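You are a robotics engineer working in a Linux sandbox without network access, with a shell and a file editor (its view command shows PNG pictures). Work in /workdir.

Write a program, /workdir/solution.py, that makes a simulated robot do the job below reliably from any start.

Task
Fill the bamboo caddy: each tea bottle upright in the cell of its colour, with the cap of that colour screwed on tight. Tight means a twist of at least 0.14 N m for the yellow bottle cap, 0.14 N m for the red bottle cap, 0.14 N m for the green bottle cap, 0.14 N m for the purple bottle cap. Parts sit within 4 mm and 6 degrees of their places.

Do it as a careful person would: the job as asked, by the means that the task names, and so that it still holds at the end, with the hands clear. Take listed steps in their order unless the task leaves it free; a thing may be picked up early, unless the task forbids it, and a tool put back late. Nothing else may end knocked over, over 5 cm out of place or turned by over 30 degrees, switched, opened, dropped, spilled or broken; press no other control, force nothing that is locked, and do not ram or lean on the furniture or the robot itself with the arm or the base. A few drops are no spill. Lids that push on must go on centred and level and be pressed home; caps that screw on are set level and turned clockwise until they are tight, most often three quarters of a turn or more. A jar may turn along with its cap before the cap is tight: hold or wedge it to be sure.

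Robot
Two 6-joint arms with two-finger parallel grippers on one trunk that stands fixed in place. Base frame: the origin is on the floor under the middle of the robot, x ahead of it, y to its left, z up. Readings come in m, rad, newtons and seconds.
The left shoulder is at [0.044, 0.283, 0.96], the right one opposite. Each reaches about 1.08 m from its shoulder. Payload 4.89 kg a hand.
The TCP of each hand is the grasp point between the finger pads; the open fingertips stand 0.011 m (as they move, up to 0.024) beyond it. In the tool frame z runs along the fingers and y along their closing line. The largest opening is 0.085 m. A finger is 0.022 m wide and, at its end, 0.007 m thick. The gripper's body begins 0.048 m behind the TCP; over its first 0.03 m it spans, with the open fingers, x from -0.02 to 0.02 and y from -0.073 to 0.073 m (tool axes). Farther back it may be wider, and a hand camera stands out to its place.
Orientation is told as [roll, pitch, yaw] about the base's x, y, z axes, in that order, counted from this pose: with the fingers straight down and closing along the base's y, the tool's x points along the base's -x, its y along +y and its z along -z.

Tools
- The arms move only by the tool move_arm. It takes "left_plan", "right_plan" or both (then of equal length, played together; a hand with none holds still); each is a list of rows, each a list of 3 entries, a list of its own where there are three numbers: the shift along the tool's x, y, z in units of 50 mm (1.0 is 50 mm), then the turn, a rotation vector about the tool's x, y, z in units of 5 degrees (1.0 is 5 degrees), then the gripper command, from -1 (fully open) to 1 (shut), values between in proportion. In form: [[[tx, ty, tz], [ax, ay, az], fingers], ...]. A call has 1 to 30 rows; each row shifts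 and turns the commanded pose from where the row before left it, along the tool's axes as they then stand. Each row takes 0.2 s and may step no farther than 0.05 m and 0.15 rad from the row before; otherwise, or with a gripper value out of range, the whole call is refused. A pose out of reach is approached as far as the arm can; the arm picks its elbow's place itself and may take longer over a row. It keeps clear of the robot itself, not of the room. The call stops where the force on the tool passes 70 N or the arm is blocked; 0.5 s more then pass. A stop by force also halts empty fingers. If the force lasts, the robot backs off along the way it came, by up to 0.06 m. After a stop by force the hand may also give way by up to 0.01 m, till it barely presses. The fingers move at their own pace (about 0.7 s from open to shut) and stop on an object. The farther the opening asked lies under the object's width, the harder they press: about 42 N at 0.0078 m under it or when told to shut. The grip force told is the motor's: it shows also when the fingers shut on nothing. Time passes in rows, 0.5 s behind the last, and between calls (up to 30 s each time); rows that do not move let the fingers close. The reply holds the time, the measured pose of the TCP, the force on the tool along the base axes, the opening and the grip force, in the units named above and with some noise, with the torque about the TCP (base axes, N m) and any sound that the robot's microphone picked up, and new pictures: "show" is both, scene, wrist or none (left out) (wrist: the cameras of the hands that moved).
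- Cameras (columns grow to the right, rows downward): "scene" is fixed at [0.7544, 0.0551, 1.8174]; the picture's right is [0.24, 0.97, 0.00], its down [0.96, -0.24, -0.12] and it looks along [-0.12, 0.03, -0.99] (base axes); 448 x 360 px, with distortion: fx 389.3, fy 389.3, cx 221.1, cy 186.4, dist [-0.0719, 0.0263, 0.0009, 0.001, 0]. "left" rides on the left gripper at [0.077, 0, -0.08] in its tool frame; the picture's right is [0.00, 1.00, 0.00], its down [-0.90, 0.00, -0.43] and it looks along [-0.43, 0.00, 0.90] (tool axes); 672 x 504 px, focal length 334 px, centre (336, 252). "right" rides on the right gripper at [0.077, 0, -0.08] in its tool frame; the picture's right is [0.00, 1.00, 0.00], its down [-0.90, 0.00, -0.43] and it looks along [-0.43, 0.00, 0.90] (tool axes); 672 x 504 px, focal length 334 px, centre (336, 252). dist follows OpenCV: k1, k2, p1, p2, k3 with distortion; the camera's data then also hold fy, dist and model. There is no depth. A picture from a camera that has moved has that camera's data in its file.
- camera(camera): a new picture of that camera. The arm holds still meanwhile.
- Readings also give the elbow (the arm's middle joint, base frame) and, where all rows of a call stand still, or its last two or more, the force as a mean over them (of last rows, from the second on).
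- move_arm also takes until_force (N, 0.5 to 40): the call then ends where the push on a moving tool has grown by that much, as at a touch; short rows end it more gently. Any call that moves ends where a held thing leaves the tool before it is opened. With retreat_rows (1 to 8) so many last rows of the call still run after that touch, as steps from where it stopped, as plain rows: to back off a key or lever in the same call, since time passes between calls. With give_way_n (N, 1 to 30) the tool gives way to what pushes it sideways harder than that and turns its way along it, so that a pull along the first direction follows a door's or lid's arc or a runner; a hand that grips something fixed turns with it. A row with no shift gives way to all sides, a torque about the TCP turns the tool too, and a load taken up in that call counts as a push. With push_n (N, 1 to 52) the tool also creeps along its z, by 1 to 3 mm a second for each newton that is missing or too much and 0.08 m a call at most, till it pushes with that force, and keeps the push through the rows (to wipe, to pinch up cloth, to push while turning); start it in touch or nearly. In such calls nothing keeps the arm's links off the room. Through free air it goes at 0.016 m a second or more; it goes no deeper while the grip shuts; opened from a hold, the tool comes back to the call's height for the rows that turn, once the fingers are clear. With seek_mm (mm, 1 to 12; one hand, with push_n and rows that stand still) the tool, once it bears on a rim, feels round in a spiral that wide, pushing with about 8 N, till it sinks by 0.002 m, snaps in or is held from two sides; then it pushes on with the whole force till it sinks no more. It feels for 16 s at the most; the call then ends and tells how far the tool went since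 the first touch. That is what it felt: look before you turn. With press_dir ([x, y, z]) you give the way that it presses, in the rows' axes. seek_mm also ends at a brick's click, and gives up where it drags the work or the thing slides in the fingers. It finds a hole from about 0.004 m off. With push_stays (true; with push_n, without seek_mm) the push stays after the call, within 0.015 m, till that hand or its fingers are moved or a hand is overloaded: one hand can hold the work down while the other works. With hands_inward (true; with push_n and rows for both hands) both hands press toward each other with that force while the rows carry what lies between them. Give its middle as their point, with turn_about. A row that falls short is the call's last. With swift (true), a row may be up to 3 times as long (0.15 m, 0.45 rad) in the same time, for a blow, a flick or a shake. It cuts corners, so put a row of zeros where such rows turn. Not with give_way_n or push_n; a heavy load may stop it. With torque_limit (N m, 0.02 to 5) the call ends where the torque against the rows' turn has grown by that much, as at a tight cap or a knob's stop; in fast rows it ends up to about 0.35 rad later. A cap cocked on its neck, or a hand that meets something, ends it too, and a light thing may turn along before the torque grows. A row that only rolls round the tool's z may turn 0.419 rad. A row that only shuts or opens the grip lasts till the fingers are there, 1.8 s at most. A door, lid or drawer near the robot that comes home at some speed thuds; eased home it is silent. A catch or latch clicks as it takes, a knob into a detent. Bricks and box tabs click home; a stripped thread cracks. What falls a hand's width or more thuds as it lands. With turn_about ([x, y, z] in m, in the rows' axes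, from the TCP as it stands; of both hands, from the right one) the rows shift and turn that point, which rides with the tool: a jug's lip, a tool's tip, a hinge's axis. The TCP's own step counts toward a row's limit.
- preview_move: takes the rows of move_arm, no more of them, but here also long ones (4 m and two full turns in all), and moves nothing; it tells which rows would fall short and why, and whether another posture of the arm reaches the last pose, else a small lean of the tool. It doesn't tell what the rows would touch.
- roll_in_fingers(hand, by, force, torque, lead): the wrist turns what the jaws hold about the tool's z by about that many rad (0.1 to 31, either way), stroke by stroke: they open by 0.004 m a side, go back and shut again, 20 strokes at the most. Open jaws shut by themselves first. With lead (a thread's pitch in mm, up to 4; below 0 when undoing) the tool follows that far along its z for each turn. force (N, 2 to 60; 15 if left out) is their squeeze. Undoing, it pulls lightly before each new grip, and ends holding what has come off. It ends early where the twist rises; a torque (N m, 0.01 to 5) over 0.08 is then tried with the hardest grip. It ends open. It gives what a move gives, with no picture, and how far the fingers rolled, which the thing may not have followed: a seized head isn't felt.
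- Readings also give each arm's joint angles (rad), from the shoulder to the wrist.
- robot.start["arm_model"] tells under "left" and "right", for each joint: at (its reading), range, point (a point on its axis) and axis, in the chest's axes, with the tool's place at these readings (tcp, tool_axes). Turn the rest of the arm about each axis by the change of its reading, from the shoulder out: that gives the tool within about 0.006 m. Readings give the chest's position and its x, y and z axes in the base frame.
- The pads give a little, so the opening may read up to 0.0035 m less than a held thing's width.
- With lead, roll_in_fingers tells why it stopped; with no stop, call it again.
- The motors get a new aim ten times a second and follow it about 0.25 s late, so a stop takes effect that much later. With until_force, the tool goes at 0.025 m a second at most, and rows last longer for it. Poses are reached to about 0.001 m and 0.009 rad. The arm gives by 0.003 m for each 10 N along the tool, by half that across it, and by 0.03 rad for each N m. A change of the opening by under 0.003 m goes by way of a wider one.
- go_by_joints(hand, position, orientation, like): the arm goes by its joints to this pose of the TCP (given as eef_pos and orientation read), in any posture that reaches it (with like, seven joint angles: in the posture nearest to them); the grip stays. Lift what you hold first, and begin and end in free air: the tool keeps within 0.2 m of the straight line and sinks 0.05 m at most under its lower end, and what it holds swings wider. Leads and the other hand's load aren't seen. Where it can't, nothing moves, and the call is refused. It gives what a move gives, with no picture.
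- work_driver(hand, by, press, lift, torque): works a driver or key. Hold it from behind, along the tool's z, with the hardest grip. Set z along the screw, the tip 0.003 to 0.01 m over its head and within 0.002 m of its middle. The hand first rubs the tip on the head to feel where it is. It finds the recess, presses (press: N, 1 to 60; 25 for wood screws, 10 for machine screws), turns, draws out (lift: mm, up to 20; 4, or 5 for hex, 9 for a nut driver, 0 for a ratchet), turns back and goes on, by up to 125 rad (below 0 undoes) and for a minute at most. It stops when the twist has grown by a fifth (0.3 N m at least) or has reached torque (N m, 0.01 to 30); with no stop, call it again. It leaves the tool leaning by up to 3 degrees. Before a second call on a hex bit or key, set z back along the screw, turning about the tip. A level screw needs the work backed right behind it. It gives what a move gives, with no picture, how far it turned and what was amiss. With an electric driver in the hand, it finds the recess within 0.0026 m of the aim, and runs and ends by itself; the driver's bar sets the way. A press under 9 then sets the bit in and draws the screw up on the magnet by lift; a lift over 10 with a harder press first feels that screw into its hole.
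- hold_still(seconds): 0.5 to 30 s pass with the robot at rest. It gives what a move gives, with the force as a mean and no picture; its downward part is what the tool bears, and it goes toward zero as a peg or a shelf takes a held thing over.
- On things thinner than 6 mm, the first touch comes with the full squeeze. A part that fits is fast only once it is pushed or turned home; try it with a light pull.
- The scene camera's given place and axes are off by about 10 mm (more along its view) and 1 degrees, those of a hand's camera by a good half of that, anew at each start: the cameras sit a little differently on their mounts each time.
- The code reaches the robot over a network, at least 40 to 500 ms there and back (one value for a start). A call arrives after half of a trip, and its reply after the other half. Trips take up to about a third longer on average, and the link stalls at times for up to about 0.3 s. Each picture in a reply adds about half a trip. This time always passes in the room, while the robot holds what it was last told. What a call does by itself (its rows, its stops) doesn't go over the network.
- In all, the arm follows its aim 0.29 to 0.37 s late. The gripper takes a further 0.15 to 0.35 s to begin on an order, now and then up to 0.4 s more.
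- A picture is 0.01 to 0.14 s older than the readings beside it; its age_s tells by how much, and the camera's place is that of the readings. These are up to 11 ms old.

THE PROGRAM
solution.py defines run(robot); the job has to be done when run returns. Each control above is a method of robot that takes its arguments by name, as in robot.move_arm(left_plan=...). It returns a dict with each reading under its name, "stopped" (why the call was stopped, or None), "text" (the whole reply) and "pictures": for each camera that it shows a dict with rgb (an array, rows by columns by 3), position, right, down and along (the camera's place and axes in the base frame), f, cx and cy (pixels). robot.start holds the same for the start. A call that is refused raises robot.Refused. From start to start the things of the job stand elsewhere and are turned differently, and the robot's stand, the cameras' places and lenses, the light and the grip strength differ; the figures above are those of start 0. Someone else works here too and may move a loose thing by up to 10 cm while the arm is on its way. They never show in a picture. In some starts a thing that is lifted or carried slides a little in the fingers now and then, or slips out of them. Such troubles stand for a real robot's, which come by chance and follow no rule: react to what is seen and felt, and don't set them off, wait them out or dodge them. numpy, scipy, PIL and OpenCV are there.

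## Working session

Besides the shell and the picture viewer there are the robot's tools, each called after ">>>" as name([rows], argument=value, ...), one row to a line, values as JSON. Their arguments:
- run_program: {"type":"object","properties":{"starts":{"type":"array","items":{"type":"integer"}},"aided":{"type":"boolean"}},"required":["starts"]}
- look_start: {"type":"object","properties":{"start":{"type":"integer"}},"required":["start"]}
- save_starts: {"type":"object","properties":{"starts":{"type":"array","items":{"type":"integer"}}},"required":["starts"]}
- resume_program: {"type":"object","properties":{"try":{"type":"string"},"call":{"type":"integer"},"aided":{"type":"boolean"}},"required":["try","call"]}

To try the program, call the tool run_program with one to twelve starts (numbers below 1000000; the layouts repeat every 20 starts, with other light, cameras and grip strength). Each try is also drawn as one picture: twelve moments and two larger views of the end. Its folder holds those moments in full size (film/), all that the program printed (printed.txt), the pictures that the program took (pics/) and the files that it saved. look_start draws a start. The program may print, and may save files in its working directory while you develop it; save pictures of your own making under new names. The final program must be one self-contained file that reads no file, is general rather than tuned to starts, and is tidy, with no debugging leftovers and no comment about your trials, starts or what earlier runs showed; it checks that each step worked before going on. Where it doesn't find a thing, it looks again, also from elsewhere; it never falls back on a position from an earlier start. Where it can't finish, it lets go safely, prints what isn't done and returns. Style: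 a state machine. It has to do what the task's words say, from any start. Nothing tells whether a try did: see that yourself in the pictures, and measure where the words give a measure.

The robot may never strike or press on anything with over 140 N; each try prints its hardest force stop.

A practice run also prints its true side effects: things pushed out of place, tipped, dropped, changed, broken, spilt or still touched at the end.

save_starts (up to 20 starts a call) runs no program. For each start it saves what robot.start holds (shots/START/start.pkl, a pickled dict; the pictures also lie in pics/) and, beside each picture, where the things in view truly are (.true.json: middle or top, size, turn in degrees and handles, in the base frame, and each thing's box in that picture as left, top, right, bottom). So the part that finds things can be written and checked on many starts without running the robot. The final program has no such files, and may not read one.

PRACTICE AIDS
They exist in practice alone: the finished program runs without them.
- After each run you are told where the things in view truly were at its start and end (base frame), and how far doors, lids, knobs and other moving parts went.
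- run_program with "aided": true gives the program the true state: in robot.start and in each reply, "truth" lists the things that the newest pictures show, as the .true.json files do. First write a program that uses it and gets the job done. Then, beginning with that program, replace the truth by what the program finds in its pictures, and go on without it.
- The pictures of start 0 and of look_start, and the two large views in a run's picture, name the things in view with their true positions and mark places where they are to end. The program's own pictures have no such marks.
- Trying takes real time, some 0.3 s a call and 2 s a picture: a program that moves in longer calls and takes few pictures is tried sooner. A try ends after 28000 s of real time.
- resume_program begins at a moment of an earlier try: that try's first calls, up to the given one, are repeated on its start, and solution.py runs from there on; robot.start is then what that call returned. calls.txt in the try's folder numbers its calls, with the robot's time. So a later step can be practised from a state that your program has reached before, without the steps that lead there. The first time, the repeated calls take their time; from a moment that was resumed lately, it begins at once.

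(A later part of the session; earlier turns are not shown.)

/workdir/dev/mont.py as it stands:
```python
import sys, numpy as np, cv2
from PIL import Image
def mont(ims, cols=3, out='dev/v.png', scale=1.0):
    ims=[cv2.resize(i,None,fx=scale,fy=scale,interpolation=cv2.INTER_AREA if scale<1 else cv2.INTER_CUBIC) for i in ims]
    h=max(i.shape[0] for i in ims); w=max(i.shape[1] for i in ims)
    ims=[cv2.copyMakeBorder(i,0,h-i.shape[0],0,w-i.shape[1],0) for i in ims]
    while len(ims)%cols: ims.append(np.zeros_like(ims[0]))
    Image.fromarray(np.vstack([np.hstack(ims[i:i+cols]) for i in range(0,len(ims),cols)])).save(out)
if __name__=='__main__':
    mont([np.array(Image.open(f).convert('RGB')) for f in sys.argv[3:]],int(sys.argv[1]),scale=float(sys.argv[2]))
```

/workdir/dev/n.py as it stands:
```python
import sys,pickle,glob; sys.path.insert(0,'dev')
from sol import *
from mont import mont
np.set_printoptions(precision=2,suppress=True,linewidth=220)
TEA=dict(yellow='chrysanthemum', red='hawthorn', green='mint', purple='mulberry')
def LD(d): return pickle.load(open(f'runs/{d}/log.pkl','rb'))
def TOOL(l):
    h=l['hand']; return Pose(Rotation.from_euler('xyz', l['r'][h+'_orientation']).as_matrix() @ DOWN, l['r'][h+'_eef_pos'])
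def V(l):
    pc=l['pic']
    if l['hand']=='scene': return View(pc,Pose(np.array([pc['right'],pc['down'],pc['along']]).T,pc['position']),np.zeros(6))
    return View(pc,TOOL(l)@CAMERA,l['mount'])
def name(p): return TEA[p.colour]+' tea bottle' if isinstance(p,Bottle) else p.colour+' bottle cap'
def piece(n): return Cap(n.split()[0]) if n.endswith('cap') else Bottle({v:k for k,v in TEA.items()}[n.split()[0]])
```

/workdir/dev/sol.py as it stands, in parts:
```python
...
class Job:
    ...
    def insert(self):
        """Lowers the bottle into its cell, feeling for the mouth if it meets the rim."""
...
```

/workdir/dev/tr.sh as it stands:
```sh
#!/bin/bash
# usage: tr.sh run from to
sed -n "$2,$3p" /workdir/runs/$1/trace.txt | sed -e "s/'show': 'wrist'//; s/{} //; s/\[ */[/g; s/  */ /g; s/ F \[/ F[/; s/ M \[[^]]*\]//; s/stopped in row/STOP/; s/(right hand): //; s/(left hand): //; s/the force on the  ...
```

```bash
cd /workdir && W=170 dev/tr.sh 018_start111 47 135 | grep -v "pic \|find .* cap"; W=170 dev/tr.sh 018_start111 232 262 | grep -v "pic "; python - <<'E'
import sys; sys.path.insert(0,'dev')
from n import *
L=LD('018_start111')
k=[i for i,l in enumerate(L) if l['tag']=='inspect'][0]
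g=[i for i,l in enumerate(L) if l['tag']=='grasp' and l['piece'].endswith('bottle')]
mont([L[i]['pic']['rgb'] for i in (0,g[-1]-1,g[-1],k)],2,scale=0.8)
E
```

```text
 grip True [-0.063 0. 0.0104] [0. -90. 0.] at [0.6144 0.0159 1.0197] tilt 89.9 brg 78 err [0.4 -1.1 -0.3] true tilt 90 yaw 175.0
== deliver purple bottle left
== set_down purple bottle left
 741.8 l n7 [0.6146, 0.1216, 1.0298] [0.003, -0.003, -1.681] F[-0.4, -0.3, -1.7] w 0.048 
 grip True [-0.0629 0.0002 0.0103] [0. -90. 0.] at [0.6149 0.1227 1.0194] tilt 90.2 brg 84 err [-0.1 -0.3 -0.6] true tilt 90 yaw 145.0
 748.9 l n30 {'until_force': 4} [0.6147, 0.121, 0.88] [0.003, -0.003, -1.681] F[0.0, 0.1, -2.9] w 0.048 
 751.1 l n7 {'until_force': 4} [0.6149, 0.1213, 0.8455] [0.005, -0.003, -1.681] F[0.0, 0.8, -2.8] w 0.048 
 752.9 l n8 {'until_force': 4} [0.615, 0.1212, 0.8343] [0.003, -0.002, -1.681] F[-0.1, 0.6, -1.9] w 0.048 STOP 6  changed by as much as was asked; the c
 754.3 l n1 [0.615, 0.1212, 0.8344] [0.005, -0.003, -1.681] F[-0.1, 0.5, -0.6] w 0.0654 
 757.1 l n10 [0.6144, 0.1213, 0.9898] [0.005, -0.003, -1.681] F[0.1, -0.1, 0.6] w 0.0654 
== locate purple bottle left
 760.8 l n13 [0.6422, 0.1141, 1.0115] [0.0, 0.002, -0.274] F[0.0, -0.5, -0.9] w 0.0654 
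 find purple bottle 0.83 at [0.6161 0.1224 0.8246] tilt 91.6 brg 83 err [1.1 -0.6 0.6] true tilt 90 yaw 84.0
 764.9 l n8 [0.666, 0.1845, 0.9908] [-0.452, 0.0, -0.277] F[0.9, -0.7, -0.2] w 0.0654 
 768.1 l n11 [0.6257, 0.0438, 0.9894] [0.448, 0.0, -0.281] F[-0.1, -0.8, -0.2] w 0.0654 
 tri purple bottle 0.86 at [0.6162 0.1229 0.8239] tilt 90.8 brg 83 err [1.2 -0.1 -0.1] true tilt 90 yaw 84.0
== turn_over purple bottle left
 773.9 l n18 [0.6282, 0.22, 0.9757] [-0.003, 0.892, 1.449] F[-0.4, 0.2, -0.2] w 0.0654 
 778.7 l n20 {, 'until_force': 6} [0.6281, 0.2196, 0.8848] [-0.004, 0.89, 1.445] F[-0.1, -0.3, -0.5] w 0.0654 
 fit purple bottle 0.9 at [0.6145 0.1222 0.8226] tilt 91.0 brg 84 err [-0.5 -0.8 -1.4] true tilt 90 yaw 84.0
 779.9 l n1 [0.6255, 0.2198, 0.8837] [-0.003, 0.899, 1.456] F[-0.2, -1.1, 0.3] w 0.0654 
 784.5 l n19 {'until_force': 6} [0.6171, 0.1474, 0.825] [-0.003, 0.899, 1.458] F[0.8, 0.0, 0.6] w 0.0654 
 786.7 l n1 [0.6171, 0.1474, 0.8251] [-0.003, 0.899, 1.456] F[-0.3, 0.3, 0.0] w 0.048 
 789.0 l n8 [0.6168, 0.1477, 0.9239] [0.007, 0.899, 1.468] F[0.0, -0.9, 0.2] w 0.0 STOP 8 the held thing left the tool; the commanded pose is now the 
!! SETBACK the purple bottle slipped out
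Setback in turn_over: the purple bottle slipped out
== recover purple bottle left
 790.7 l n1 [0.6168, 0.1477, 0.9239] [0.007, 0.899, 1.466] F[1.2, -0.2, -1.4] w 0.0169 
 792.3 l n4 [0.6163, 0.1461, 0.99] [0.007, 0.899, 1.468] F[0.4, 0.3, -0.1] w 0.0169 
== locate purple bottle left
 796.5 l n17 [0.6436, 0.1414, 1.0512] [0.002, 0.004, -0.241] F[-0.2, -0.5, 0.5] w 0.0662 
 find purple bottle 0.89 at [0.6159 0.1259 0.8244] tilt 91.4 brg 85 err [0.9 -0.1 0.4] true tilt 90 yaw 85.0
 800.7 l n8 [0.664, 0.1892, 0.9906] [-0.445, -0.005, -0.241] F[-0.7, 0.0, 0.6] w 0.0662 
 804.0 l n11 [0.6297, 0.0476, 0.9898] [0.45, 0.0, -0.237] F[1.4, -0.1, -0.3] w 0.0662 
 tri purple bottle 0.9 at [0.6155 0.1262 0.8243] tilt 90.8 brg 85 err [0.5 0.2 0.3] true tilt 90 yaw 85.0
== turn_over purple bottle left
 810.0 l n18 [0.6242, 0.2222, 0.9752] [-0.002, 0.895, 1.471] F[-0.4, -0.9, 0.0] w 0.0662 
 814.8 l n20 {, 'until_force': 6} [0.6246, 0.2224, 0.8842] [-0.002, 0.895, 1.469] F[-0.2, 0.3, -0.7] w 0.066 
 fit purple bottle 0.89 at [0.6142 0.1252 0.8227] tilt 90.9 brg 85 err [-0.8 -0.8 -1.3] true tilt 90 yaw 85.0
 816.1 l n1 [0.6225, 0.2224, 0.8833] [-0.001, 0.895, 1.489] F[0.2, 0.5, -0.2] w 0.0663 
 820.7 l n19 {'until_force': 6} [0.6163, 0.1503, 0.8256] [-0.001, 0.895, 1.489] F[-0.1, -0.2, 0.5] w 0.0661 
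 822.7 l n1 [0.6165, 0.1505, 0.8257] [-0.001, 0.895, 1.489] F[-1.9, 1.0, 2.7] w 0.0483 
 825.1 l n8 [0.6169, 0.1502, 0.9247] [-0.001, 0.894, 1.489] F[0.1, -0.8, -2.0] w 0.0483 
 grip True [0.0529 0.0007 0.0704] [0.2 37.8 -0. ] at [0.6145 0.1263 0.9229] tilt 89.0 brg 85 err [-0.5 1.3 -0.1] true tilt 90 yaw -97.0
 831.0 l n14 [0.6148, 0.1237, 0.9247] [-0.005, -0.656, 1.492] F[0.5, 0.1, -2.9] w 0.0483 
 grip True [0.0533 0.0009 0.0703] [0.2 38.1 -0. ] at [0.6143 0.125 0.9005] tilt 0.6 err [-0.7 -0. 0.5] true tilt 1 yaw -95.0
 835.0 l n5 {'until_force': 4} [0.6144, 0.1237, 0.8996] [-0.005, -0.663, 1.492] F[0.2, -0.2, -1.9] w 0.0483 
 836.9 l n8 {'until_force': 4} [0.6148, 0.1241, 0.8892] [-0.005, -0.663, 1.492] F[0.0, -0.1, -1.9] w 0.0483 STOP 6  changed by as much as was asked; the c
 838.2 l n1 [0.6138, 0.1243, 0.8895] [-0.005, -0.663, 1.492] F[0.5, 0.1, 0.3] w 0.0652 
 840.6 l n8 [0.6146, 0.1237, 0.9897] [-0.005, -0.663, 1.492] F[-0.1, 0.3, -0.1] w 0.0656 
== locate purple bottle left
 844.9 l n16 [0.6405, 0.1173, 1.05] [0.004, 0.0, -0.276] F[-0.8, 0.6, 0.1] w 0.0656 
 find purple bottle 0.75 at [0.6175 0.1242 0.8664] tilt 3.2 err [2.5 -0.8 2.4] true tilt 0 yaw -95.0
 848.7 l n8 [0.6677, 0.1845, 1.0167] [-0.445, 0.004, -0.276] F[-0.3, -0.2, -0.3] w 0.0656 
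 852.0 l n11 [0.6278, 0.0454, 1.0169] [0.45, 0.0, -0.274] F[-0.3, -0.8, -0.1] w 0.0651 
 tri purple bottle 0.85 at [0.6152 0.1246 0.8638] tilt 0.2 err [0.2 -0.4 -0.2] true tilt 0 yaw -95.0
== grasp purple bottle left
 855.5 l n7 [0.6162, 0.1243, 0.9753] [-0.002, 0.004, -0.074] F[-0.3, 1.1, 0.5] w 0.0651 
 857.2 l n4 {, 'until_force': 6} [0.6155, 0.1252, 0.9624] [-0.002, 0.005, -0.075] F[-0.3, 0.4, 0.1] w 0.0651 
 fit purple bottle 0.8 at [0.6154 0.1247 0.8626] tilt 0.3 err [0.4 -0.3 -1.4] true tilt 0 yaw -95.0
 861.5 l n16 {'until_force': 6} [0.6152, 0.1251, 0.8875] [-0.002, 0.005, -0.075] F[-0.1, -0.1, 0.3] w 0.0651 
 863.5 l n1 [0.6153, 0.1251, 0.8876] [-0.002, 0.005, -0.075] F[-0.6, 0.5, -0.4] w 0.0477 
 866.2 l n10 [0.6146, 0.1247, 1.0427] [-0.003, 0.0, -0.075] F[0.5, -0.3, 0.6] w 0.0 STOP 10 the held thing left the tool; the commanded pose is now the
!! SETBACK the purple bottle slipped out
Setback in grasp: the purple bottle slipped out
== recover purple bottle left
 867.8 l n1 [0.6145, 0.1247, 1.043] [-0.003, 0.0, -0.075] F[-0.8, -0.8, -1.1] w 0.0168 
 869.0 l n2 [0.6145, 0.1247, 1.043] [-0.003, 0.0, -0.075] F[0.1, -0.1, 0.4] w 0.0168 
== locate purple bottle left
 871.5 l n6 [0.6406, 0.117, 1.0501] [-0.003, 0.002, -0.272] F[0.2, -0.5, -0.6] w 0.0662 
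== inspect None right
 986.6 r n15 [0.7235, 0.0421, 1.0315] [0.0, -0.147, -0.117] F[-0.3, 0.7, -0.8] w 0.0851 
 fit yellow cap 0.0 at [0.7309 0.1405 0.9329] tilt 0.0 err [48.9 -50.5 123.9] true tilt 180 yaw 173.0
 fit red cap 0.0 at [0.7215 0.07 0.9314] tilt 0.0 err [-76.5 71. 122.4] true tilt 180 yaw 67.0
 fit green cap 0.0 at [0.7156 0.0057 0.9341] tilt 0.0 err [-73.4 177.7 117.1] true tilt 0 yaw 129.0
== choose None right
== locate red cap right
 991.4 r n17 [0.4495, -0.4201, 1.1297] [0.007, -0.002, -0.004] F[-0.3, 0.0, 0.6] w 0.0851 
 995.8 l n16 [0.7481, 0.0642, 1.1193] [0.003, -0.002, -0.309] F[-0.5, 0.0, 1.1] w 0.0663 
 find purple bottle 0.19 at [0.6564 -0.0336 0.8697] tilt 1.7 err [254.4 -296.6 845.7] true tilt 90 yaw -135.0
 find yellow cap 0.87 at [0.6823 0.19 0.8147] tilt 0.4 err [0.3 -1. 5.7] true tilt 180 yaw 173.0
 find green cap 0.98 at [0.7899 -0.1728 0.8148] tilt 0.2 err [0.9 -0.8 -2.2] true tilt 0 yaw 129.0
 find red cap 0.8 at [0.7972 -0.0005 0.815 ] tilt 0.1 err [-0.8 0.5 6. ] true tilt 180 yaw 67.0
== choose red cap left
== locate green cap left
1001.2 l n15 [0.4505, 0.4196, 1.1309] [0.003, -0.002, -0.005] F[0.2, -1.0, 0.7] w 0.0663 
1005.8 r n16 [0.8176, -0.1686, 1.001] [0.002, -0.002, 0.15] F[0.6, 0.8, -0.2] w 0.0662 
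 find purple bottle 0.17 at [0.6998 -0.2214 0.8698] tilt 3.3 err [297.8 -484.4 845.8] true tilt 90 yaw -135.0
 find red cap 0.92 at [0.7975 -0.0041 0.8148] tilt 0.2 err [-0.5 -3.1 5.8] true tilt 180 yaw 67.0
 find purple cap 0.47 at [0.7149 -0.2387 0.8223] tilt 89.3 brg 17 err [5.9 2.3 5.3] true tilt 0 yaw -89.0
 find green cap 1.0 at [0.7901 -0.1717 0.8153] tilt 0.6 err [1.1 0.3 -1.7] true tilt 0 yaw 129.0
1010.0 r n8 [0.8101, -0.0953, 0.9906] [-0.45, 0.002, 0.155] F[0.4, 0.2, -0.3] w 0.0662 
1013.2 r n11 [0.8321, -0.2387, 0.9894] [0.45, 0.0, 0.157] F[0.0, -0.7, 0.3] w 0.0662 
 tri green cap 0.98 at [0.7895 -0.1716 0.8168] tilt 1.5 err [0.5 0.4 -0.2] true tilt 0 yaw 129.0
== grasp green cap right
```

View /workdir/dev/v.png

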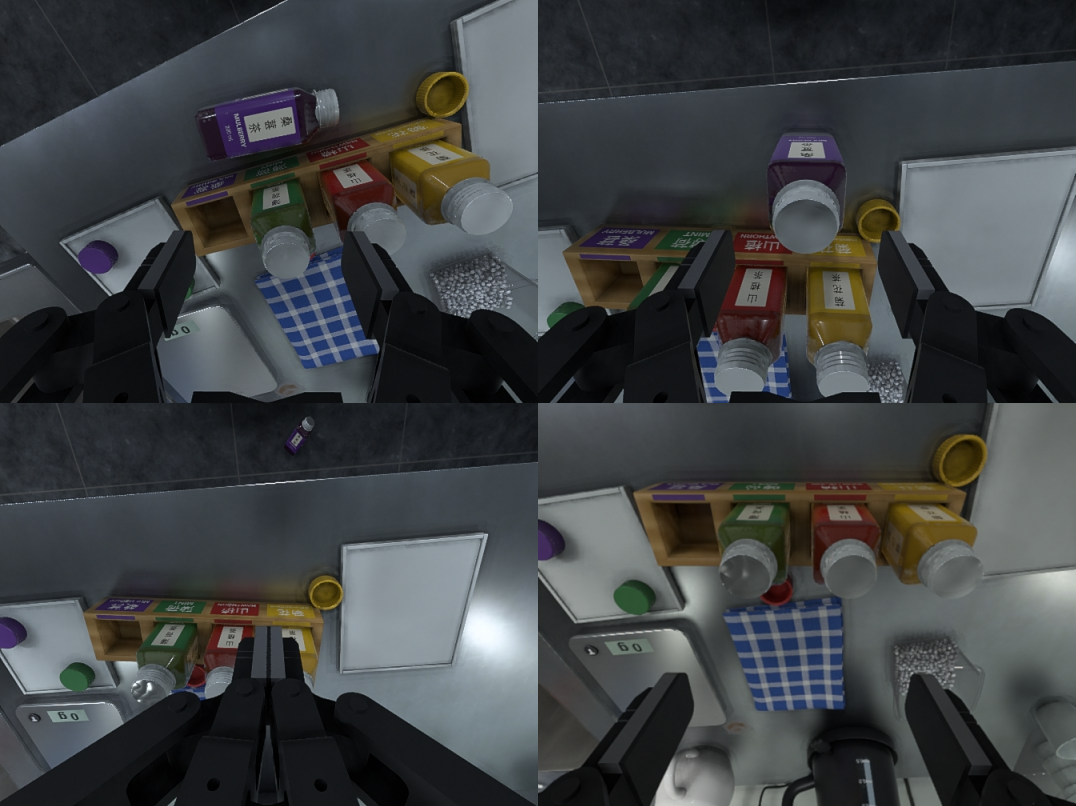

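```bash
cd /workdir && ./build.sh dev && wc -l solution.py src/*.py && cat build.sh && ls runs
```

```text
1599 solution.py
  1599 solution.py
   119 src/a_head.py
   455 src/b_vision.py
   302 src/c_arm.py
   652 src/d_job.py
  3127 total
#!/bin/bash
cd /workdir
cat src/a_head.py src/b_vision.py src/c_arm.py src/d_job.py > dev/sol.py
if [ "$1" = final ]; then cp dev/sol.py solution.py; else cat dev/sol.py dev/devtail.py $2 > solution.py; fi
python -m pyflakes dev/sol.py 2>/dev/null; python -c "import ast;ast.parse(open('solution.py').read())"; wc -l solution.py
002_start1
003_start0
004_start0
005_start0
006_start0
007_start0
008_start0
009_start0
010_start0
011_start21
011_start30
012_start22
012_start23
012_start25
012_start26
012_start33
012_start35
012_start36
012_start39
013_start41
013_start50
013_start55
013_start59
014_start61
014_start62
014_start64
014_start67
014_start70
014_start73
014_start76
014_start78
015_start81
015_start83
015_start84
015_start90
015_start93
015_start96
015_start97
015_start98
016_start102
016_start105
016_start108
016_start111
016_start119
016_start96
016_start97
016_start98
017_start111
018_start111
```

```bash
cd /workdir && cat src/a_head.py src/d_job.py
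```

```text
"""Fill the bamboo caddy: each tea bottle in the cell of its colour, with its cap screwed on tight.

The scene camera gives the rough layout. Each hand camera is calibrated on the caddy and then measures
bottles and caps by fitting their outlines, on the table and in the fingers. The left hand takes the
bottles and the right hand the caps; what one hand cannot bring home, it sets down for the other.
Lengths are in metres, angles in radians, places in the robot's base frame.
"""
import contextlib
import functools
import itertools
import math

import cv2
import numpy as np
from scipy.spatial.transform import Rotation

COLOURS = ('yellow', 'red', 'green', 'purple')
TABLE = 0.8
UP = np.array([0.0, 0.0, 1.0])


# ---------------------------------------------------------------------------------------------- geometry

def first(entry):
    return entry[0]


def wrap(angle, period=2 * math.pi):
    return (angle + period / 2) % period - period / 2


def heading(angle):
    return np.array([math.cos(angle), math.sin(angle), 0.0])


def bearing(vector):
    return math.atan2(vector[1], vector[0])


def turn(vector):
    return cv2.Rodrigues(np.array(vector, float))[0]


def at_height(point, z):
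    return np.array([point[0], point[1], z])


def apart(a, b):
    """Distance in the plane of the table."""
    return math.hypot(a[0] - b[0], a[1] - b[1])


def lean_of(axis):
    """The level rotation vector that takes the vertical to this axis."""
    side = np.cross(UP, axis)
    size = np.linalg.norm(side)
    return side * math.atan2(size, axis[2]) / size if size > 1e-9 else np.array([math.pi * (axis[2] < 0), 0, 0])


class Pose:
    """Axes and origin of a rigid thing; calling it takes the thing's points to the outer frame."""

    def __init__(self, axes, origin):
        self.axes = np.array(axes, float)
        self.origin = np.array(origin, float)

    def __call__(self, points):
        return np.asarray(points) @ self.axes.T + self.origin

    def __matmul__(self, other):
        return Pose(self.axes @ other.axes, self(other.origin))

    def inverse(self):
        return Pose(self.axes.T, -self.origin @ self.axes)

    @property
    def tilt(self):
        return math.acos(np.clip(self.axes[2, 2], -1, 1))

    @property
    def slant(self):
        """The angle by which its axis is off the vertical or the horizontal, whichever is nearer."""
        return abs(wrap(self.tilt, math.pi / 2))

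    @property
    def lies(self):
        return abs(self.axes[2, 2]) < math.sqrt(0.5)

    @property
    def stands(self):
        return self.axes[2, 2] >= math.sqrt(0.5)

    @property
    def yaw(self):
        return bearing(turn(-lean_of(self.axes[:, 2])) @ self.axes[:, 0])


def upright(yaw, origin):
    return Pose(turn(yaw * UP), origin)


def box(xs, ys, zs):
    return np.array(list(itertools.product(xs, ys, zs)), float)


def ring(radius, z, straight=0.0, count=40):
    """A circle, or a square with rounded corners, around the z axis."""
    a = (np.arange(count) + 0.5) * 2 * math.pi / count
    xy = np.c_[np.cos(a), np.sin(a)]
    return np.c_[radius * xy + straight * np.sign(xy), np.full(count, z)]


def depth_in(polygon, points):
    """How far each point lies inside a convex polygon; negative outside."""
    side = np.roll(polygon, -1, 0) - polygon
    normals = np.c_[side[:, 1], -side[:, 0]] / (np.linalg.norm(side, axis=1, keepdims=True) + 1e-9)
    return ((polygon * normals).sum(1) - points @ normals.T).min(1)


# ---------------------------------------------------------------------------------------------- the job

RIM = TABLE + Caddy.HEIGHT
CELL_FLOOR = TABLE + Caddy.FLOOR
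NECK_TOP = CELL_FLOOR + Bottle.HEIGHT
CAP_SEAT, CAP_GRIP = 0.114, 0.0265
TIGHT_ENOUGH, TIGHT_AIM = 0.14, 0.21
CLEAR_HEIGHT, TURNING_HEIGHT = 0.975, TABLE + 0.125
TRIES_PER_PIECE, SETBACKS_IN_ALL, STEPS_IN_ALL = 16, 24, 300
ON_TABLE = (0.01, 0.01, 0.0002, 0.0001, 0.0001, 0.05)
IN_CELL = (0.002, 0.002, 0.0005, 0.005, 0.005, 0.03)


class Job:
    """The state machine. Each state is a method that returns the next state.

    survey -> calibrate -> take_stock -> choose
    choose -> (search) -> locate -> grasp -> deliver -> insert | seat -> screw -> choose
    choose -> inspect -> finish, once nothing is left to do
    set_down passes a piece to the other hand or frees it from a poor grip, turn_over rights a fallen one, drag
    draws it out of a corner, and unscrew takes off a cap that sits badly. Any setback leads to recover, too many
    of them to abandon.
    """

    def __init__(self, robot):
        self.robot = robot
        self.arms = [Arm(robot, 'left'), Arm(robot, 'right')]
        self.caddy = Caddy()
        self.bottles = {colour: Bottle(colour) for colour in COLOURS}
        self.caps = {colour: Cap(colour) for colour in COLOURS}
        self.pieces = [*self.bottles.values(), *self.caps.values()]
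        self.scene = None
        self.bare = None
        self.piece = None
        self.setbacks = 0
        self.deliveries = 0
        self.inspections = 0

    def run(self):
        state = self.survey
        for step in itertools.count():
            try:
                state = state()
            except Exception as trouble:
                print(f'Setback in {state.__name__}: {trouble}')
                self.setbacks += 1
                if self.piece:
                    self.piece.tries += 1
                    self.piece.in_doubt = True
                state = self.recover
            if state is None:
                return
            if step > STEPS_IN_ALL or self.setbacks > SETBACKS_IN_ALL + 2:
                state = self.abandon

    # -- helpers

    def use(self, arm):
        """Makes this the working arm, with the other out of its way."""
        for other in self.arms:
            if other is not arm:
                self.arm = other
                other.park()
        self.arm = arm
        return arm

    def overview(self):
        """The scene camera's picture with both arms out of the way."""
        self.use(self.arm).park()
        picture = self.robot.camera(camera='scene')['pictures']['scene']
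        camera = Pose(np.array([picture['right'], picture['down'], picture['along']]).T, picture['position'])
        return View(picture, camera, np.zeros(6))

    def sweep(self):
        """Yields pictures of the whole work area from the hands' cameras."""
        for arm in self.arms:
            for x, y in ((0.68, 0.05), (0.85, 0.2), (0.68, 0.38)):
                target = np.array([x, y * arm.sign, TABLE])
                yield self.use(arm).look_from(arm.viewpoint(target, arm.azimuth(target), 0.42))

    def obstacles(self, piece):
        return [self.caddy] + [other for other in self.pieces if other is not piece and other.pose is not None]

    def across(self):
        """The heading across the caddy, away from the robot."""
        return wrap(self.caddy.pose.yaw + math.pi / 2, math.pi)

    def goal_stretch(self, arm, piece):
        height = 0.965 if isinstance(piece, Bottle) else 0.97
        return arm.stretch(at_height(self.caddy.cell(piece.colour).origin, height))

    def can_deliver(self, arm, piece):
        return self.goal_stretch(arm, piece) <= max(EASY_STRETCH, min(self.goal_stretch(a, piece) for a in self.arms))

    def arm_for(self, piece):
        """The arm that reaches the piece and, if there is one, its place too."""
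        over = piece.centre + 0.1 * UP
        return min(self.arms, key=lambda arm: (arm.stretch(over) > EASY_STRETCH or arm.sign * over[1] < -0.17,
                                               not self.can_deliver(arm, piece), arm.stretch(over)))

    def merit(self, arm, piece, opening, *tools):
        """How good the worst of these tool poses is: room to the other things first, then little turn of the wrist."""
        twist = max(arm.twist(tool.origin, tool.axes) for tool in tools)
        if twist > WRIST_RANGE or arm.stretch(tools[0].origin, tools[0].axes) > FULL_STRETCH:
            return -1.0
        hull = np.vstack([arm.hull(tool, opening) for tool in tools])
        return min(clearance(hull[hull[:, 2] < CLEAR_HEIGHT + 0.01], self.obstacles(piece)), 0.008) - 0.0005 * twist

    def best_grasp(self, arm, piece, grasps):
        """(merit, grasp) of the best of these grasps."""
        return max(((self.merit(arm, piece, g.opening, g.tool, g.standoff) + g.preference, g) for g in grasps), key=first)

    def grip_merit(self, piece, pose):
        return self.best_grasp(self.arm_for(piece), piece, carrying_grasps(piece, pose))[0]

    def best_drag(self, piece):
        """(gain, shift, tool pose) of the best way to draw a piece over the bare table with the shut fingers on its top."""
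        arm, pose, others = self.arm_for(piece), piece.pose, self.obstacles(piece)
        top = piece.centre + (piece.extent(pose, UP) + 0.002) * UP
        leanings = [tool_axes(k * math.pi / 4 + bearing(pose.axes[:, 2])) @ turn((0, pitch, 0)) for k in range(8) for pitch in (0, 0.3)]
        tools = [Pose(axes, top - FINGERTIP * axes[:, 2]) for axes in leanings]
        options, now = [(-1.0, None, None)], self.grip_merit(piece, pose)
        for shift in [0.025 * heading(k * math.pi / 8) for k in range(16)]:
            moved = Pose(pose.axes, pose.origin + shift)
            room = min(clearance(moved(piece.BODY), others), self.room_at(moved(piece.middle)) - 0.015)
            merit, tool = max(((self.merit(arm, piece, 0.0, t, Pose(t.axes, t.origin + shift)) + 0.01 * (-1 - t.axes[2, 2]), t)
                               for t in tools), key=first)
            if room > 0 and merit > -0.003:
                options.append((self.grip_merit(piece, moved) - now + 0.1 * min(room, 0.02), shift, tool))
        return max(options, key=first)

    def best_turn(self, piece, pose, squareness):
        """(merit, arm, yaw) of the best quarter turn of a fallen piece in this pose, about square to the arm's plane."""
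        options = [(-1.0, None, None)]
        for yaw in [bearing(pose.axes[:, 2])] if pose.lies else np.arange(16) * math.pi / 8:
            grasp = turning_grasp(piece, pose, yaw)
            sweep = [grasp.tool @ Pose(turn((0, -angle, 0)), (0, 0, 0)) for angle in (0, math.pi / 4, math.pi / 2)]
            sweep.append(grasp.standoff)
            for arm in self.arms:
                square = abs(math.sin(yaw - arm.azimuth(grasp.tool.origin, grasp.tool.axes))) > squareness
                if square and all(arm.stretch(t.origin + 0.09 * UP, t.axes) < EASY_STRETCH for t in sweep):
                    options.append((self.merit(arm, piece, grasp.opening, *sweep) + 0.001 * (arm is self.arm), arm, yaw))
        return max(options, key=first)

    def can_turn(self, piece):
        """Whether the piece has fallen and can be turned over on the spot."""
        pose = piece.pose
        return (not pose.stands and pose.slant < 0.2 and self.room_at(piece.centre) > 0.02
                and self.best_turn(piece, pose, 0.7)[0] > 0.001)

    def room_at(self, place):
        """How far the bare table reaches round this place."""
        places, room = self.bare
        return room[np.argmin(np.hypot(*(places - place)[:, :2].T))]

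    def due(self):
        """The pieces that can be worked on now: the bottles, and the caps of the bottles that are home."""
        return [piece for piece in self.pieces if not piece.home and piece.tries < TRIES_PER_PIECE
                and (isinstance(piece, Bottle) or self.bottles[piece.colour].home)]

    def set_home(self, bottle, home):
        bottle.home = home
        self.caddy.filled = {colour for colour in COLOURS if self.bottles[colour].home}

    def see_in_cell(self, view, bottle):
        """Checks that the bottle stands in its cell, and notes exactly where."""
        cell = self.caddy.cell(bottle.colour)
        self.set_home(bottle, True)
        score, pose = fit_piece(view, bottle, cell, IN_CELL)
        good = score > 0.45 and apart(pose.origin, cell.origin) < 0.004
        bottle.pose = pose if good else cell
        return good

    def covers_neck(self, view, piece):
        """Whether the piece is a cap and lies over the neck of its bottle."""
        bottle = self.bottles[piece.colour]
        if not bottle.home:
            return False
        top = np.vstack([ring(radius, CAP_SEAT + Cap.HEIGHT, count=12) for radius in (0.005, 0.01, 0.015)])
        return sample(view.mask(piece.colour), view.project(bottle.pose(top)), 0).mean() > 0.6

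    def see_on_bottle(self, view, cap):
        """Checks that the cap sits on its bottle, and notes exactly where."""
        seat = self.bottles[cap.colour].pose @ upright(0, CAP_SEAT * UP)
        score, pose = fit_piece(view, cap, seat, (0.002, 0.002, 0.003, 0.01, 0.01, 0.01))
        cap.pose = pose if score > 0.4 else seat
        return self.covers_neck(view, cap) and np.linalg.norm(cap.pose.origin - seat.origin) < 0.005

    def see_neighbours(self, view):
        """Finds those of the pieces round the present one anew that are not where they were thought to be."""
        for other in self.pieces:
            if other is self.piece or other.home:
                continue
            if other.pose is None or (apart(other.centre, self.piece.centre) < 0.25 and contrast(view, other, other.pose) < 0.7):
                score, pose = find_piece(view, other, other.attitudes)
                other.pose = pose if score > other.SURE else other.pose

    def approach(self, pose):
        """The next state for the piece, now found in this pose. One that has just fallen waits if it is hard to turn."""
        piece = self.piece
        stood, piece.pose = piece.pose.stands, pose
        piece.in_doubt |= not pose.stands
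        if self.can_turn(piece):
            return self.turn_over
        if stood and not pose.stands:
            piece.tries += 1
            return self.choose
        hemmed_in = not pose.stands and self.grip_merit(piece, pose) < -0.003
        return self.drag if hemmed_in and self.best_drag(piece)[0] > 0 else self.grasp

    def resume(self):
        """The next state after the piece has left the hand short of its place."""
        return self.locate if self.piece in self.due() else self.choose

    def travel_height(self):
        """The tool's height at which the load passes over the bottles."""
        load = self.arm.load
        hanging = np.linalg.norm(self.arm.grip(load.middle)) + load.HEIGHT / 2 if load else 0.0
        return max(TRAVEL_HEIGHT, NECK_TOP + 0.018 + hanging)

    def look_at_caddy(self, distance=0.26, swing=0.0, aside=0.0):
        arm, yaw = self.arm, self.across()
        target = self.caddy.pose(self.caddy.middle) + aside * heading(yaw + math.pi / 2)
        height = self.travel_height()
        return arm.look_from(arm.viewpoint(target, yaw + swing, distance, -0.15 * heading(yaw + math.pi / 2), height), height)

    def measure_caddy(self):
        """Measures the caddy anew; what stands in it goes along."""
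        caddy = self.caddy
< truncated lines 350-479 >
...t be read")
        caddy.order, caddy.pose = order, upright(pose.yaw, at_height(pose.origin, TABLE))
        for distance, swing, aside in ((0.24, -1.3, 0.0), (0.22, 0.0, -0.07), (0.22, 0.0, 0.07), (0.24, 1.3, 0.0)):
            views.append(self.look_at_caddy(distance, swing * arm.sign, aside * arm.sign))
        mount = np.zeros(6)
        pose, shares = refine(views, caddy, caddy.pose, ON_TABLE, (24, 16, 12, 8, 5, 3, 2, 2), mount=mount)
        if min(shares) < 0.6:
            raise Setback('the pictures of the caddy do not agree')
        caddy.pose, arm.mount, arm.calibrated = pose, mount, True
        return self.take_stock if all(arm.calibrated for arm in self.arms) else self.calibrate

    def take_stock(self):
        """Aligns the scene camera on the caddy and finds the pieces and the bare table in its picture."""
        score, pose = find_caddy(self.scene, self.caddy)
        if score > 0.3 and apart(pose.origin, self.caddy.pose.origin) < 0.04:
            self.scene.set_mount(np.r_[at_height(self.caddy.pose.origin - pose.origin, 0) @ self.scene.nominal.axes, 0, 0, 0])
        self.bare = bare_table(self.scene, self.caddy)
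        for piece in self.pieces:
            score, pose = find_piece(self.scene, piece, piece.RESTS)
            piece.pose = pose if score > 0.65 * piece.SURE else None
        return self.choose

    def choose(self):
        """Takes up a piece that is lost, or else the easiest: bottles before caps, standing ones before fallen ones."""
        def ease(piece):
            if piece.pose is None:
                return 0.05 - 0.012 * piece.tries
            merit = max(self.grip_merit(piece, piece.pose), -0.03)
            return merit + 0.03 * isinstance(piece, Bottle) + 0.01 * piece.pose.stands - 0.003 * piece.tries

        self.piece = max(self.due(), key=ease, default=None)
        if self.piece is None:
            return self.inspect
        return self.search if self.piece.pose is None else self.locate

    def search(self):
        """Looks all over for the piece, in whatever attitude: from above first, then with the hands' cameras."""
        piece = self.piece
        piece.in_doubt = True
        for view in itertools.chain([self.overview()] if piece.tries % 2 else [], self.sweep()):
            score, pose = find_piece(view, piece, piece.attitudes)
            if score > 0.85 * piece.SURE:
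                piece.pose = pose
                return self.locate
        piece.tries += 2
        raise Setback(f'the {piece.name} was not found')

    def locate(self):
        """Measures the piece and its neighbours from above, and from two sides as well if it may have fallen."""
        piece = self.piece
        arm = self.use(self.arm_for(piece))
        for distance, swing in ((0.27, 0.0), (0.34, 0.9 * arm.sign)):
            azimuth = arm.azimuth(piece.centre)
            view = arm.look_from(arm.viewpoint(piece.centre, azimuth + swing, distance), opening=0.066)
            self.see_neighbours(view)
            if apart(piece.centre, self.caddy.cell(piece.colour).origin) < 0.06 and self.covers_neck(view, piece):
                return self.unscrew
            score, pose = find_piece(view, piece, piece.attitudes)
            if score < 0.8 * piece.SURE:
                continue
            centre = pose(piece.middle)
            if apart(centre, piece.centre) > 0.07:
                piece.pose, piece.tries = pose, piece.tries + 1
                return self.choose
            if piece.in_doubt or (isinstance(piece, Cap) and piece.upside(view, pose) < 0):
                sides = [arm.look_from(arm.viewpoint(centre, azimuth, 0.25, lean * heading(azimuth))) for lean in (-0.45, 0.45)]
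                score, pose = triangulate([view, *sides], piece, pose)
            if score > piece.SURE:
                return self.approach(pose)
        piece.pose = None
        raise Setback(f'the {piece.name} is not where it was')

    def grasp(self):
        self.use(self.arm_for(self.piece))
        self.pick_up(lambda pose: carrying_grasps(self.piece, pose))
        return self.deliver

    def deliver(self):
        """Sends the load home if it sits well in a hand that reaches there, and has not failed to fit time and again."""
        arm, piece = self.arm, self.piece
        self.deliveries += 1
        if not (arm.holds_well and self.can_deliver(arm, piece) and piece in self.due() and self.deliveries <= 3):
            return self.set_down
        return self.insert if isinstance(piece, Bottle) else self.seat

    def set_down(self):
        """Puts the load on the bare table: for the other hand, for a better grip, or to be turned over."""
        piece = self.piece
        self.put_down(*self.free_spot(), self.travel_height())
        piece.tries += 1
        return self.resume() if piece.pose.stands or self.can_turn(piece) else self.choose

    def turn_over(self):
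        """Gives a fallen piece a quarter turn: the hand grips it leaning one way and sets it down leaning the other."""
        piece = self.piece
        _, arm, yaw = self.best_turn(piece, piece.pose, 0.7)
        self.use(arm)
        self.pick_up(lambda pose: [turning_grasp(piece, pose, yaw)], TURNING_HEIGHT)
        self.put_down(at_height(piece.centre, TABLE), arm.aim[3], TURNING_HEIGHT)
        piece.tries += 1
        return self.resume()

    def drag(self):
        """Presses the shut fingers on a fallen piece that leaves them no room, and draws it into the open."""
        piece = self.piece
        arm = self.use(self.arm_for(piece))
        _, shift, tool = self.best_drag(piece)
        over = arm.drawn_in(at_height(tool.origin, TRAVEL_HEIGHT), tool.axes)
        arm.go(arm.above(TRAVEL_HEIGHT), over, axes=tool.axes, opening=0.0)
        if arm.move(tool.origin + 0.01 * UP, step=0.005, until_force=6) or not arm.lower(tool.origin[2] - 0.012, 6, 0.003):
            raise Setback(f'the fingers did not come to rest on the {piece.name}')
        arm.move(arm.aim[:3] + shift, step=0.003, push_n=15)
        arm.go(arm.above(TRAVEL_HEIGHT), step=0.02)
        piece.pose = Pose(piece.pose.axes, piece.pose.origin + shift)
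        piece.tries += 1
        return self.resume()

    def insert(self):
        """Lowers the bottle into its cell, feeling for the mouth if it meets the rim."""
        arm, bottle = self.arm, self.piece
        self.check_load(self.measure_caddy())
        cell, inward = self.caddy.cell(bottle.colour), -heading(self.across())
        azimuth = arm.azimuth(cell.origin)
        yaw = azimuth + wrap(cell.yaw - azimuth, math.pi)
        yaw -= wrap(Pose(tool_axes(yaw) @ arm.grip.axes, (0, 0, 0)).yaw - cell.yaw, math.pi / 2)
        foot = at_height(cell.origin, RIM + 0.008)
        tool = arm.tool_for(foot, yaw)
        high = arm.drawn_in(at_height(tool.origin, self.travel_height()), tool.axes, inward)
        view = arm.look(arm.above(high[2]), high, axes=tool.axes)
        self.check_load(view)
        tool = arm.tool_for(foot, yaw)
        view = arm.look(at_height(high + (tool.origin - high) * (apart(high, tool.origin) < 0.006), tool.origin[2] + 0.004),
                        tool.origin, axes=tool.axes, step=0.025)
        self.check_load(view)
        arm.settle(arm.tool_for(foot, yaw))
        bottom = arm.aim[2] - (arm.foot[2] - CELL_FLOOR) - 0.006
        touched = arm.lower(bottom, 6)
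        if touched and arm.foot[2] > CELL_FLOOR + 0.006:
            arm.move(push_n=10, seek_mm=5, still=2)
            touched = arm.lower(min(bottom, arm.aim[2] - 0.003), 6)
        if not touched or abs(arm.foot[2] - CELL_FLOOR) > 0.006:
            raise Setback(f'the {bottle.name} did not go into its cell')
        view = self.let_go(1.03)
        if not self.see_in_cell(view, bottle) and not self.see_in_cell(self.measure_caddy(), bottle):
            self.set_home(bottle, False)
            raise Setback(f'the {bottle.name} does not stand in its cell')
        return self.choose

    def seat(self):
        """Sets the cap level on its bottle's neck, feeling for it if it meets the lip."""
        arm, cap = self.arm, self.piece
        bottle = self.bottles[cap.colour]
        for attempt in range(2):
            if attempt:
                self.measure_caddy()
            yaw = arm.azimuth(bottle.centre) + 0.8
            view = arm.look_from(Pose(tool_axes(yaw), arm.drawn_in(at_height(bottle.centre, 1.02))))
            if self.see_in_cell(view, bottle):
                break
        else:
            self.set_home(bottle, False)
            raise Setback(f'the {bottle.name} is not in its cell')
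        self.check_load(view)
        foot = at_height(bottle.pose((0, 0, bottle.HEIGHT)), NECK_TOP + 0.006)
        askew = Pose(DOWN @ arm.grip.axes, (0, 0, 0)).tilt > 0.05
        tool = arm.tool_for(foot, yaw, askew)
        self.check_load(arm.look(tool.origin + 0.003 * UP, axes=tool.axes, step=0.015))
        arm.settle(arm.tool_for(foot, yaw, askew))
        touched = arm.lower(arm.aim[2] - (arm.foot[2] - NECK_TOP) - 0.016, 4, 0.003)
        if touched and arm.foot[2] > NECK_TOP - 0.0055:
            arm.move(push_n=7, seek_mm=4, still=2)
        self.check_load(arm.look())
        if not touched or arm.foot[2] > NECK_TOP - 0.0055:
            raise Setback(f'the {cap.name} did not go onto the neck')
        cap.pose, cap.in_doubt, arm.load = upright(0, arm.foot), True, None
        if askew or apart(cap.centre, arm.pose.origin) > 0.0015 or not 0.022 < arm.grip.origin[2] < 0.029:
            arm.move(opening=0.056)
            centred = Pose(tool_axes(yaw), cap.pose.origin + CAP_GRIP * UP)
            arm.go(centred.origin, axes=centred.axes, step=0.004)
            arm.settle(centred)
            arm.move(opening=0.0)
        return self.screw

    def regrip(self, yaw):
        """Opens the fingers round the cap, turns back to this yaw and grips again."""
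        arm = self.arm
        arm.move(opening=0.056)
        arm.roll(arm.aim[3] - yaw, rise=0.0015)
        arm.move(opening=0.0)
        if abs(arm.reading('width') - Cap.WIDTH) > 0.004:
            raise Setback(f'the fingers did not close on the {self.piece.name}')

    def screw(self):
        """Turns the cap down stroke by stroke, and the last bit in small steps while reading the twist."""
        arm, cap = self.arm, self.piece
        azimuth = arm.azimuth(arm.aim[:3])
        turned, twists = 0.0, []
        for stroke in range(5):
            if stroke:
                self.regrip(azimuth + WRIST_RANGE)
            start = arm.measured()[3]
            span = start - (azimuth - WRIST_RANGE)
            brisk = np.clip(9.0 - turned, 0, span)
            resisted = brisk > 0.1 and arm.roll(brisk, 0.35, push_n=5, torque_limit=0.08)
            if not resisted and span - brisk > 0.1:
                resisted = arm.roll(span - brisk, 0.13, push_n=5, torque_limit=0.08)
            twists = [0.0]
            while (resisted or arm.reading('moment')[2] > 0.1) and twists[-1] < TIGHT_AIM and len(twists) < 14 \
                    and arm.aim[3] > azimuth - WRIST_RANGE - 0.1:
                arm.roll(0.05, 0.025, still=3, push_n=5)
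                twists.append(arm.reading('moment')[2])
            turned += start - arm.aim[3]
            if twists[-1] >= TIGHT_AIM or (len(twists) > 5 and np.mean(twists[-4:]) > TIGHT_ENOUGH + 0.02):
                break
        else:
            raise Setback(f'the {cap.name} does not get tight')
        view = self.let_go(1.02)
        if not self.see_on_bottle(view, cap):
            raise Setback(f'the {cap.name} does not sit on its bottle')
        cap.home = True
        return self.choose

    def unscrew(self):
        """Turns a cap that does not sit right off its bottle, so that it can be set on anew."""
        cap = self.piece
        arm = self.use(min(self.arms, key=lambda arm: self.goal_stretch(arm, cap)))
        grip = self.bottles[cap.colour].pose((0, 0, CAP_SEAT + 0.002 + CAP_GRIP))
        azimuth = arm.azimuth(grip)
        tool = Pose(tool_axes(azimuth), grip)
        arm.go(arm.above(TRAVEL_HEIGHT), arm.drawn_in(at_height(tool.origin, TRAVEL_HEIGHT)), axes=tool.axes, opening=0.058)
        if arm.move(tool.origin, step=0.005, until_force=6):
            raise Setback(f'the hand met something on its way down to the {cap.name}')
        for _ in range(3):
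            self.regrip(azimuth - WRIST_RANGE)
            arm.roll(-2 * WRIST_RANGE, 0.3, push_n=2)
        arm.load, arm.grip, self.deliveries = cap, Pose(DOWN, CAP_GRIP * UP), 0
        arm.measure_grip(arm.look(arm.above(TRAVEL_HEIGHT), step=0.01))
        return self.deliver

    def recover(self):
        """After a setback: lifts the hand clear, with its load if it still has one, and takes the work up again."""
        arm = self.arm
        arm.aim = arm.measured()
        slipped = arm.load and not arm.holds
        if slipped:
            arm.load.pose = upright(0, at_height(arm.pose.origin, TABLE))
            for piece in self.pieces:
                piece.in_doubt |= piece.pose is not None and apart(piece.centre, arm.pose.origin) < 0.2
            arm.load = None
        if not arm.load:
            arm.move(opening=max(arm.opening, min(arm.reading('width') + 0.017, WIDEST)))
        arm.move(arm.above(min(arm.aim[2] + 0.06, self.travel_height())), arm.above(self.travel_height()), step=0.02)
        if arm.load:
            return self.deliver if self.setbacks < SETBACKS_IN_ALL else self.set_down
        if self.setbacks >= SETBACKS_IN_ALL or (self.bare is None and self.setbacks > 4):
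            return self.finish
        if self.bare is None:
            return self.survey
        return self.resume() if slipped else self.choose

    def inspect(self):
        """Looks the caddy over, and takes up again what is not as it should be."""
        self.inspections += 1
        view = self.measure_caddy()
        for colour in COLOURS:
            bottle, cap = self.bottles[colour], self.caps[colour]
            if cap.home:
                cap.home = self.see_on_bottle(view, cap)
            elif bottle.home:
                self.set_home(bottle, self.see_in_cell(view, bottle))
        return self.choose if self.due() and self.inspections < 3 else self.finish

    def finish(self):
        self.use(self.arm).park()
        self.report()

    def abandon(self):
        """Lowers what the hand still holds until it rests on something, lets go and draws back."""
        arm = self.arm
        load, arm.load = arm.load, None
            if load and arm.lower(TABLE, 4):
                arm.move(opening=load.WIDTH + 0.017)
            arm.move(arm.above(TRAVEL_HEIGHT + 0.03), step=0.02)
        self.report()

    def report(self):
        left = [piece.name for piece in self.pieces if not piece.home]
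        print('Not done: ' + ', '.join(left) if left else 'All four bottles stand in their cells with their caps tight.')


def run(robot):
    Job(robot).run()
```

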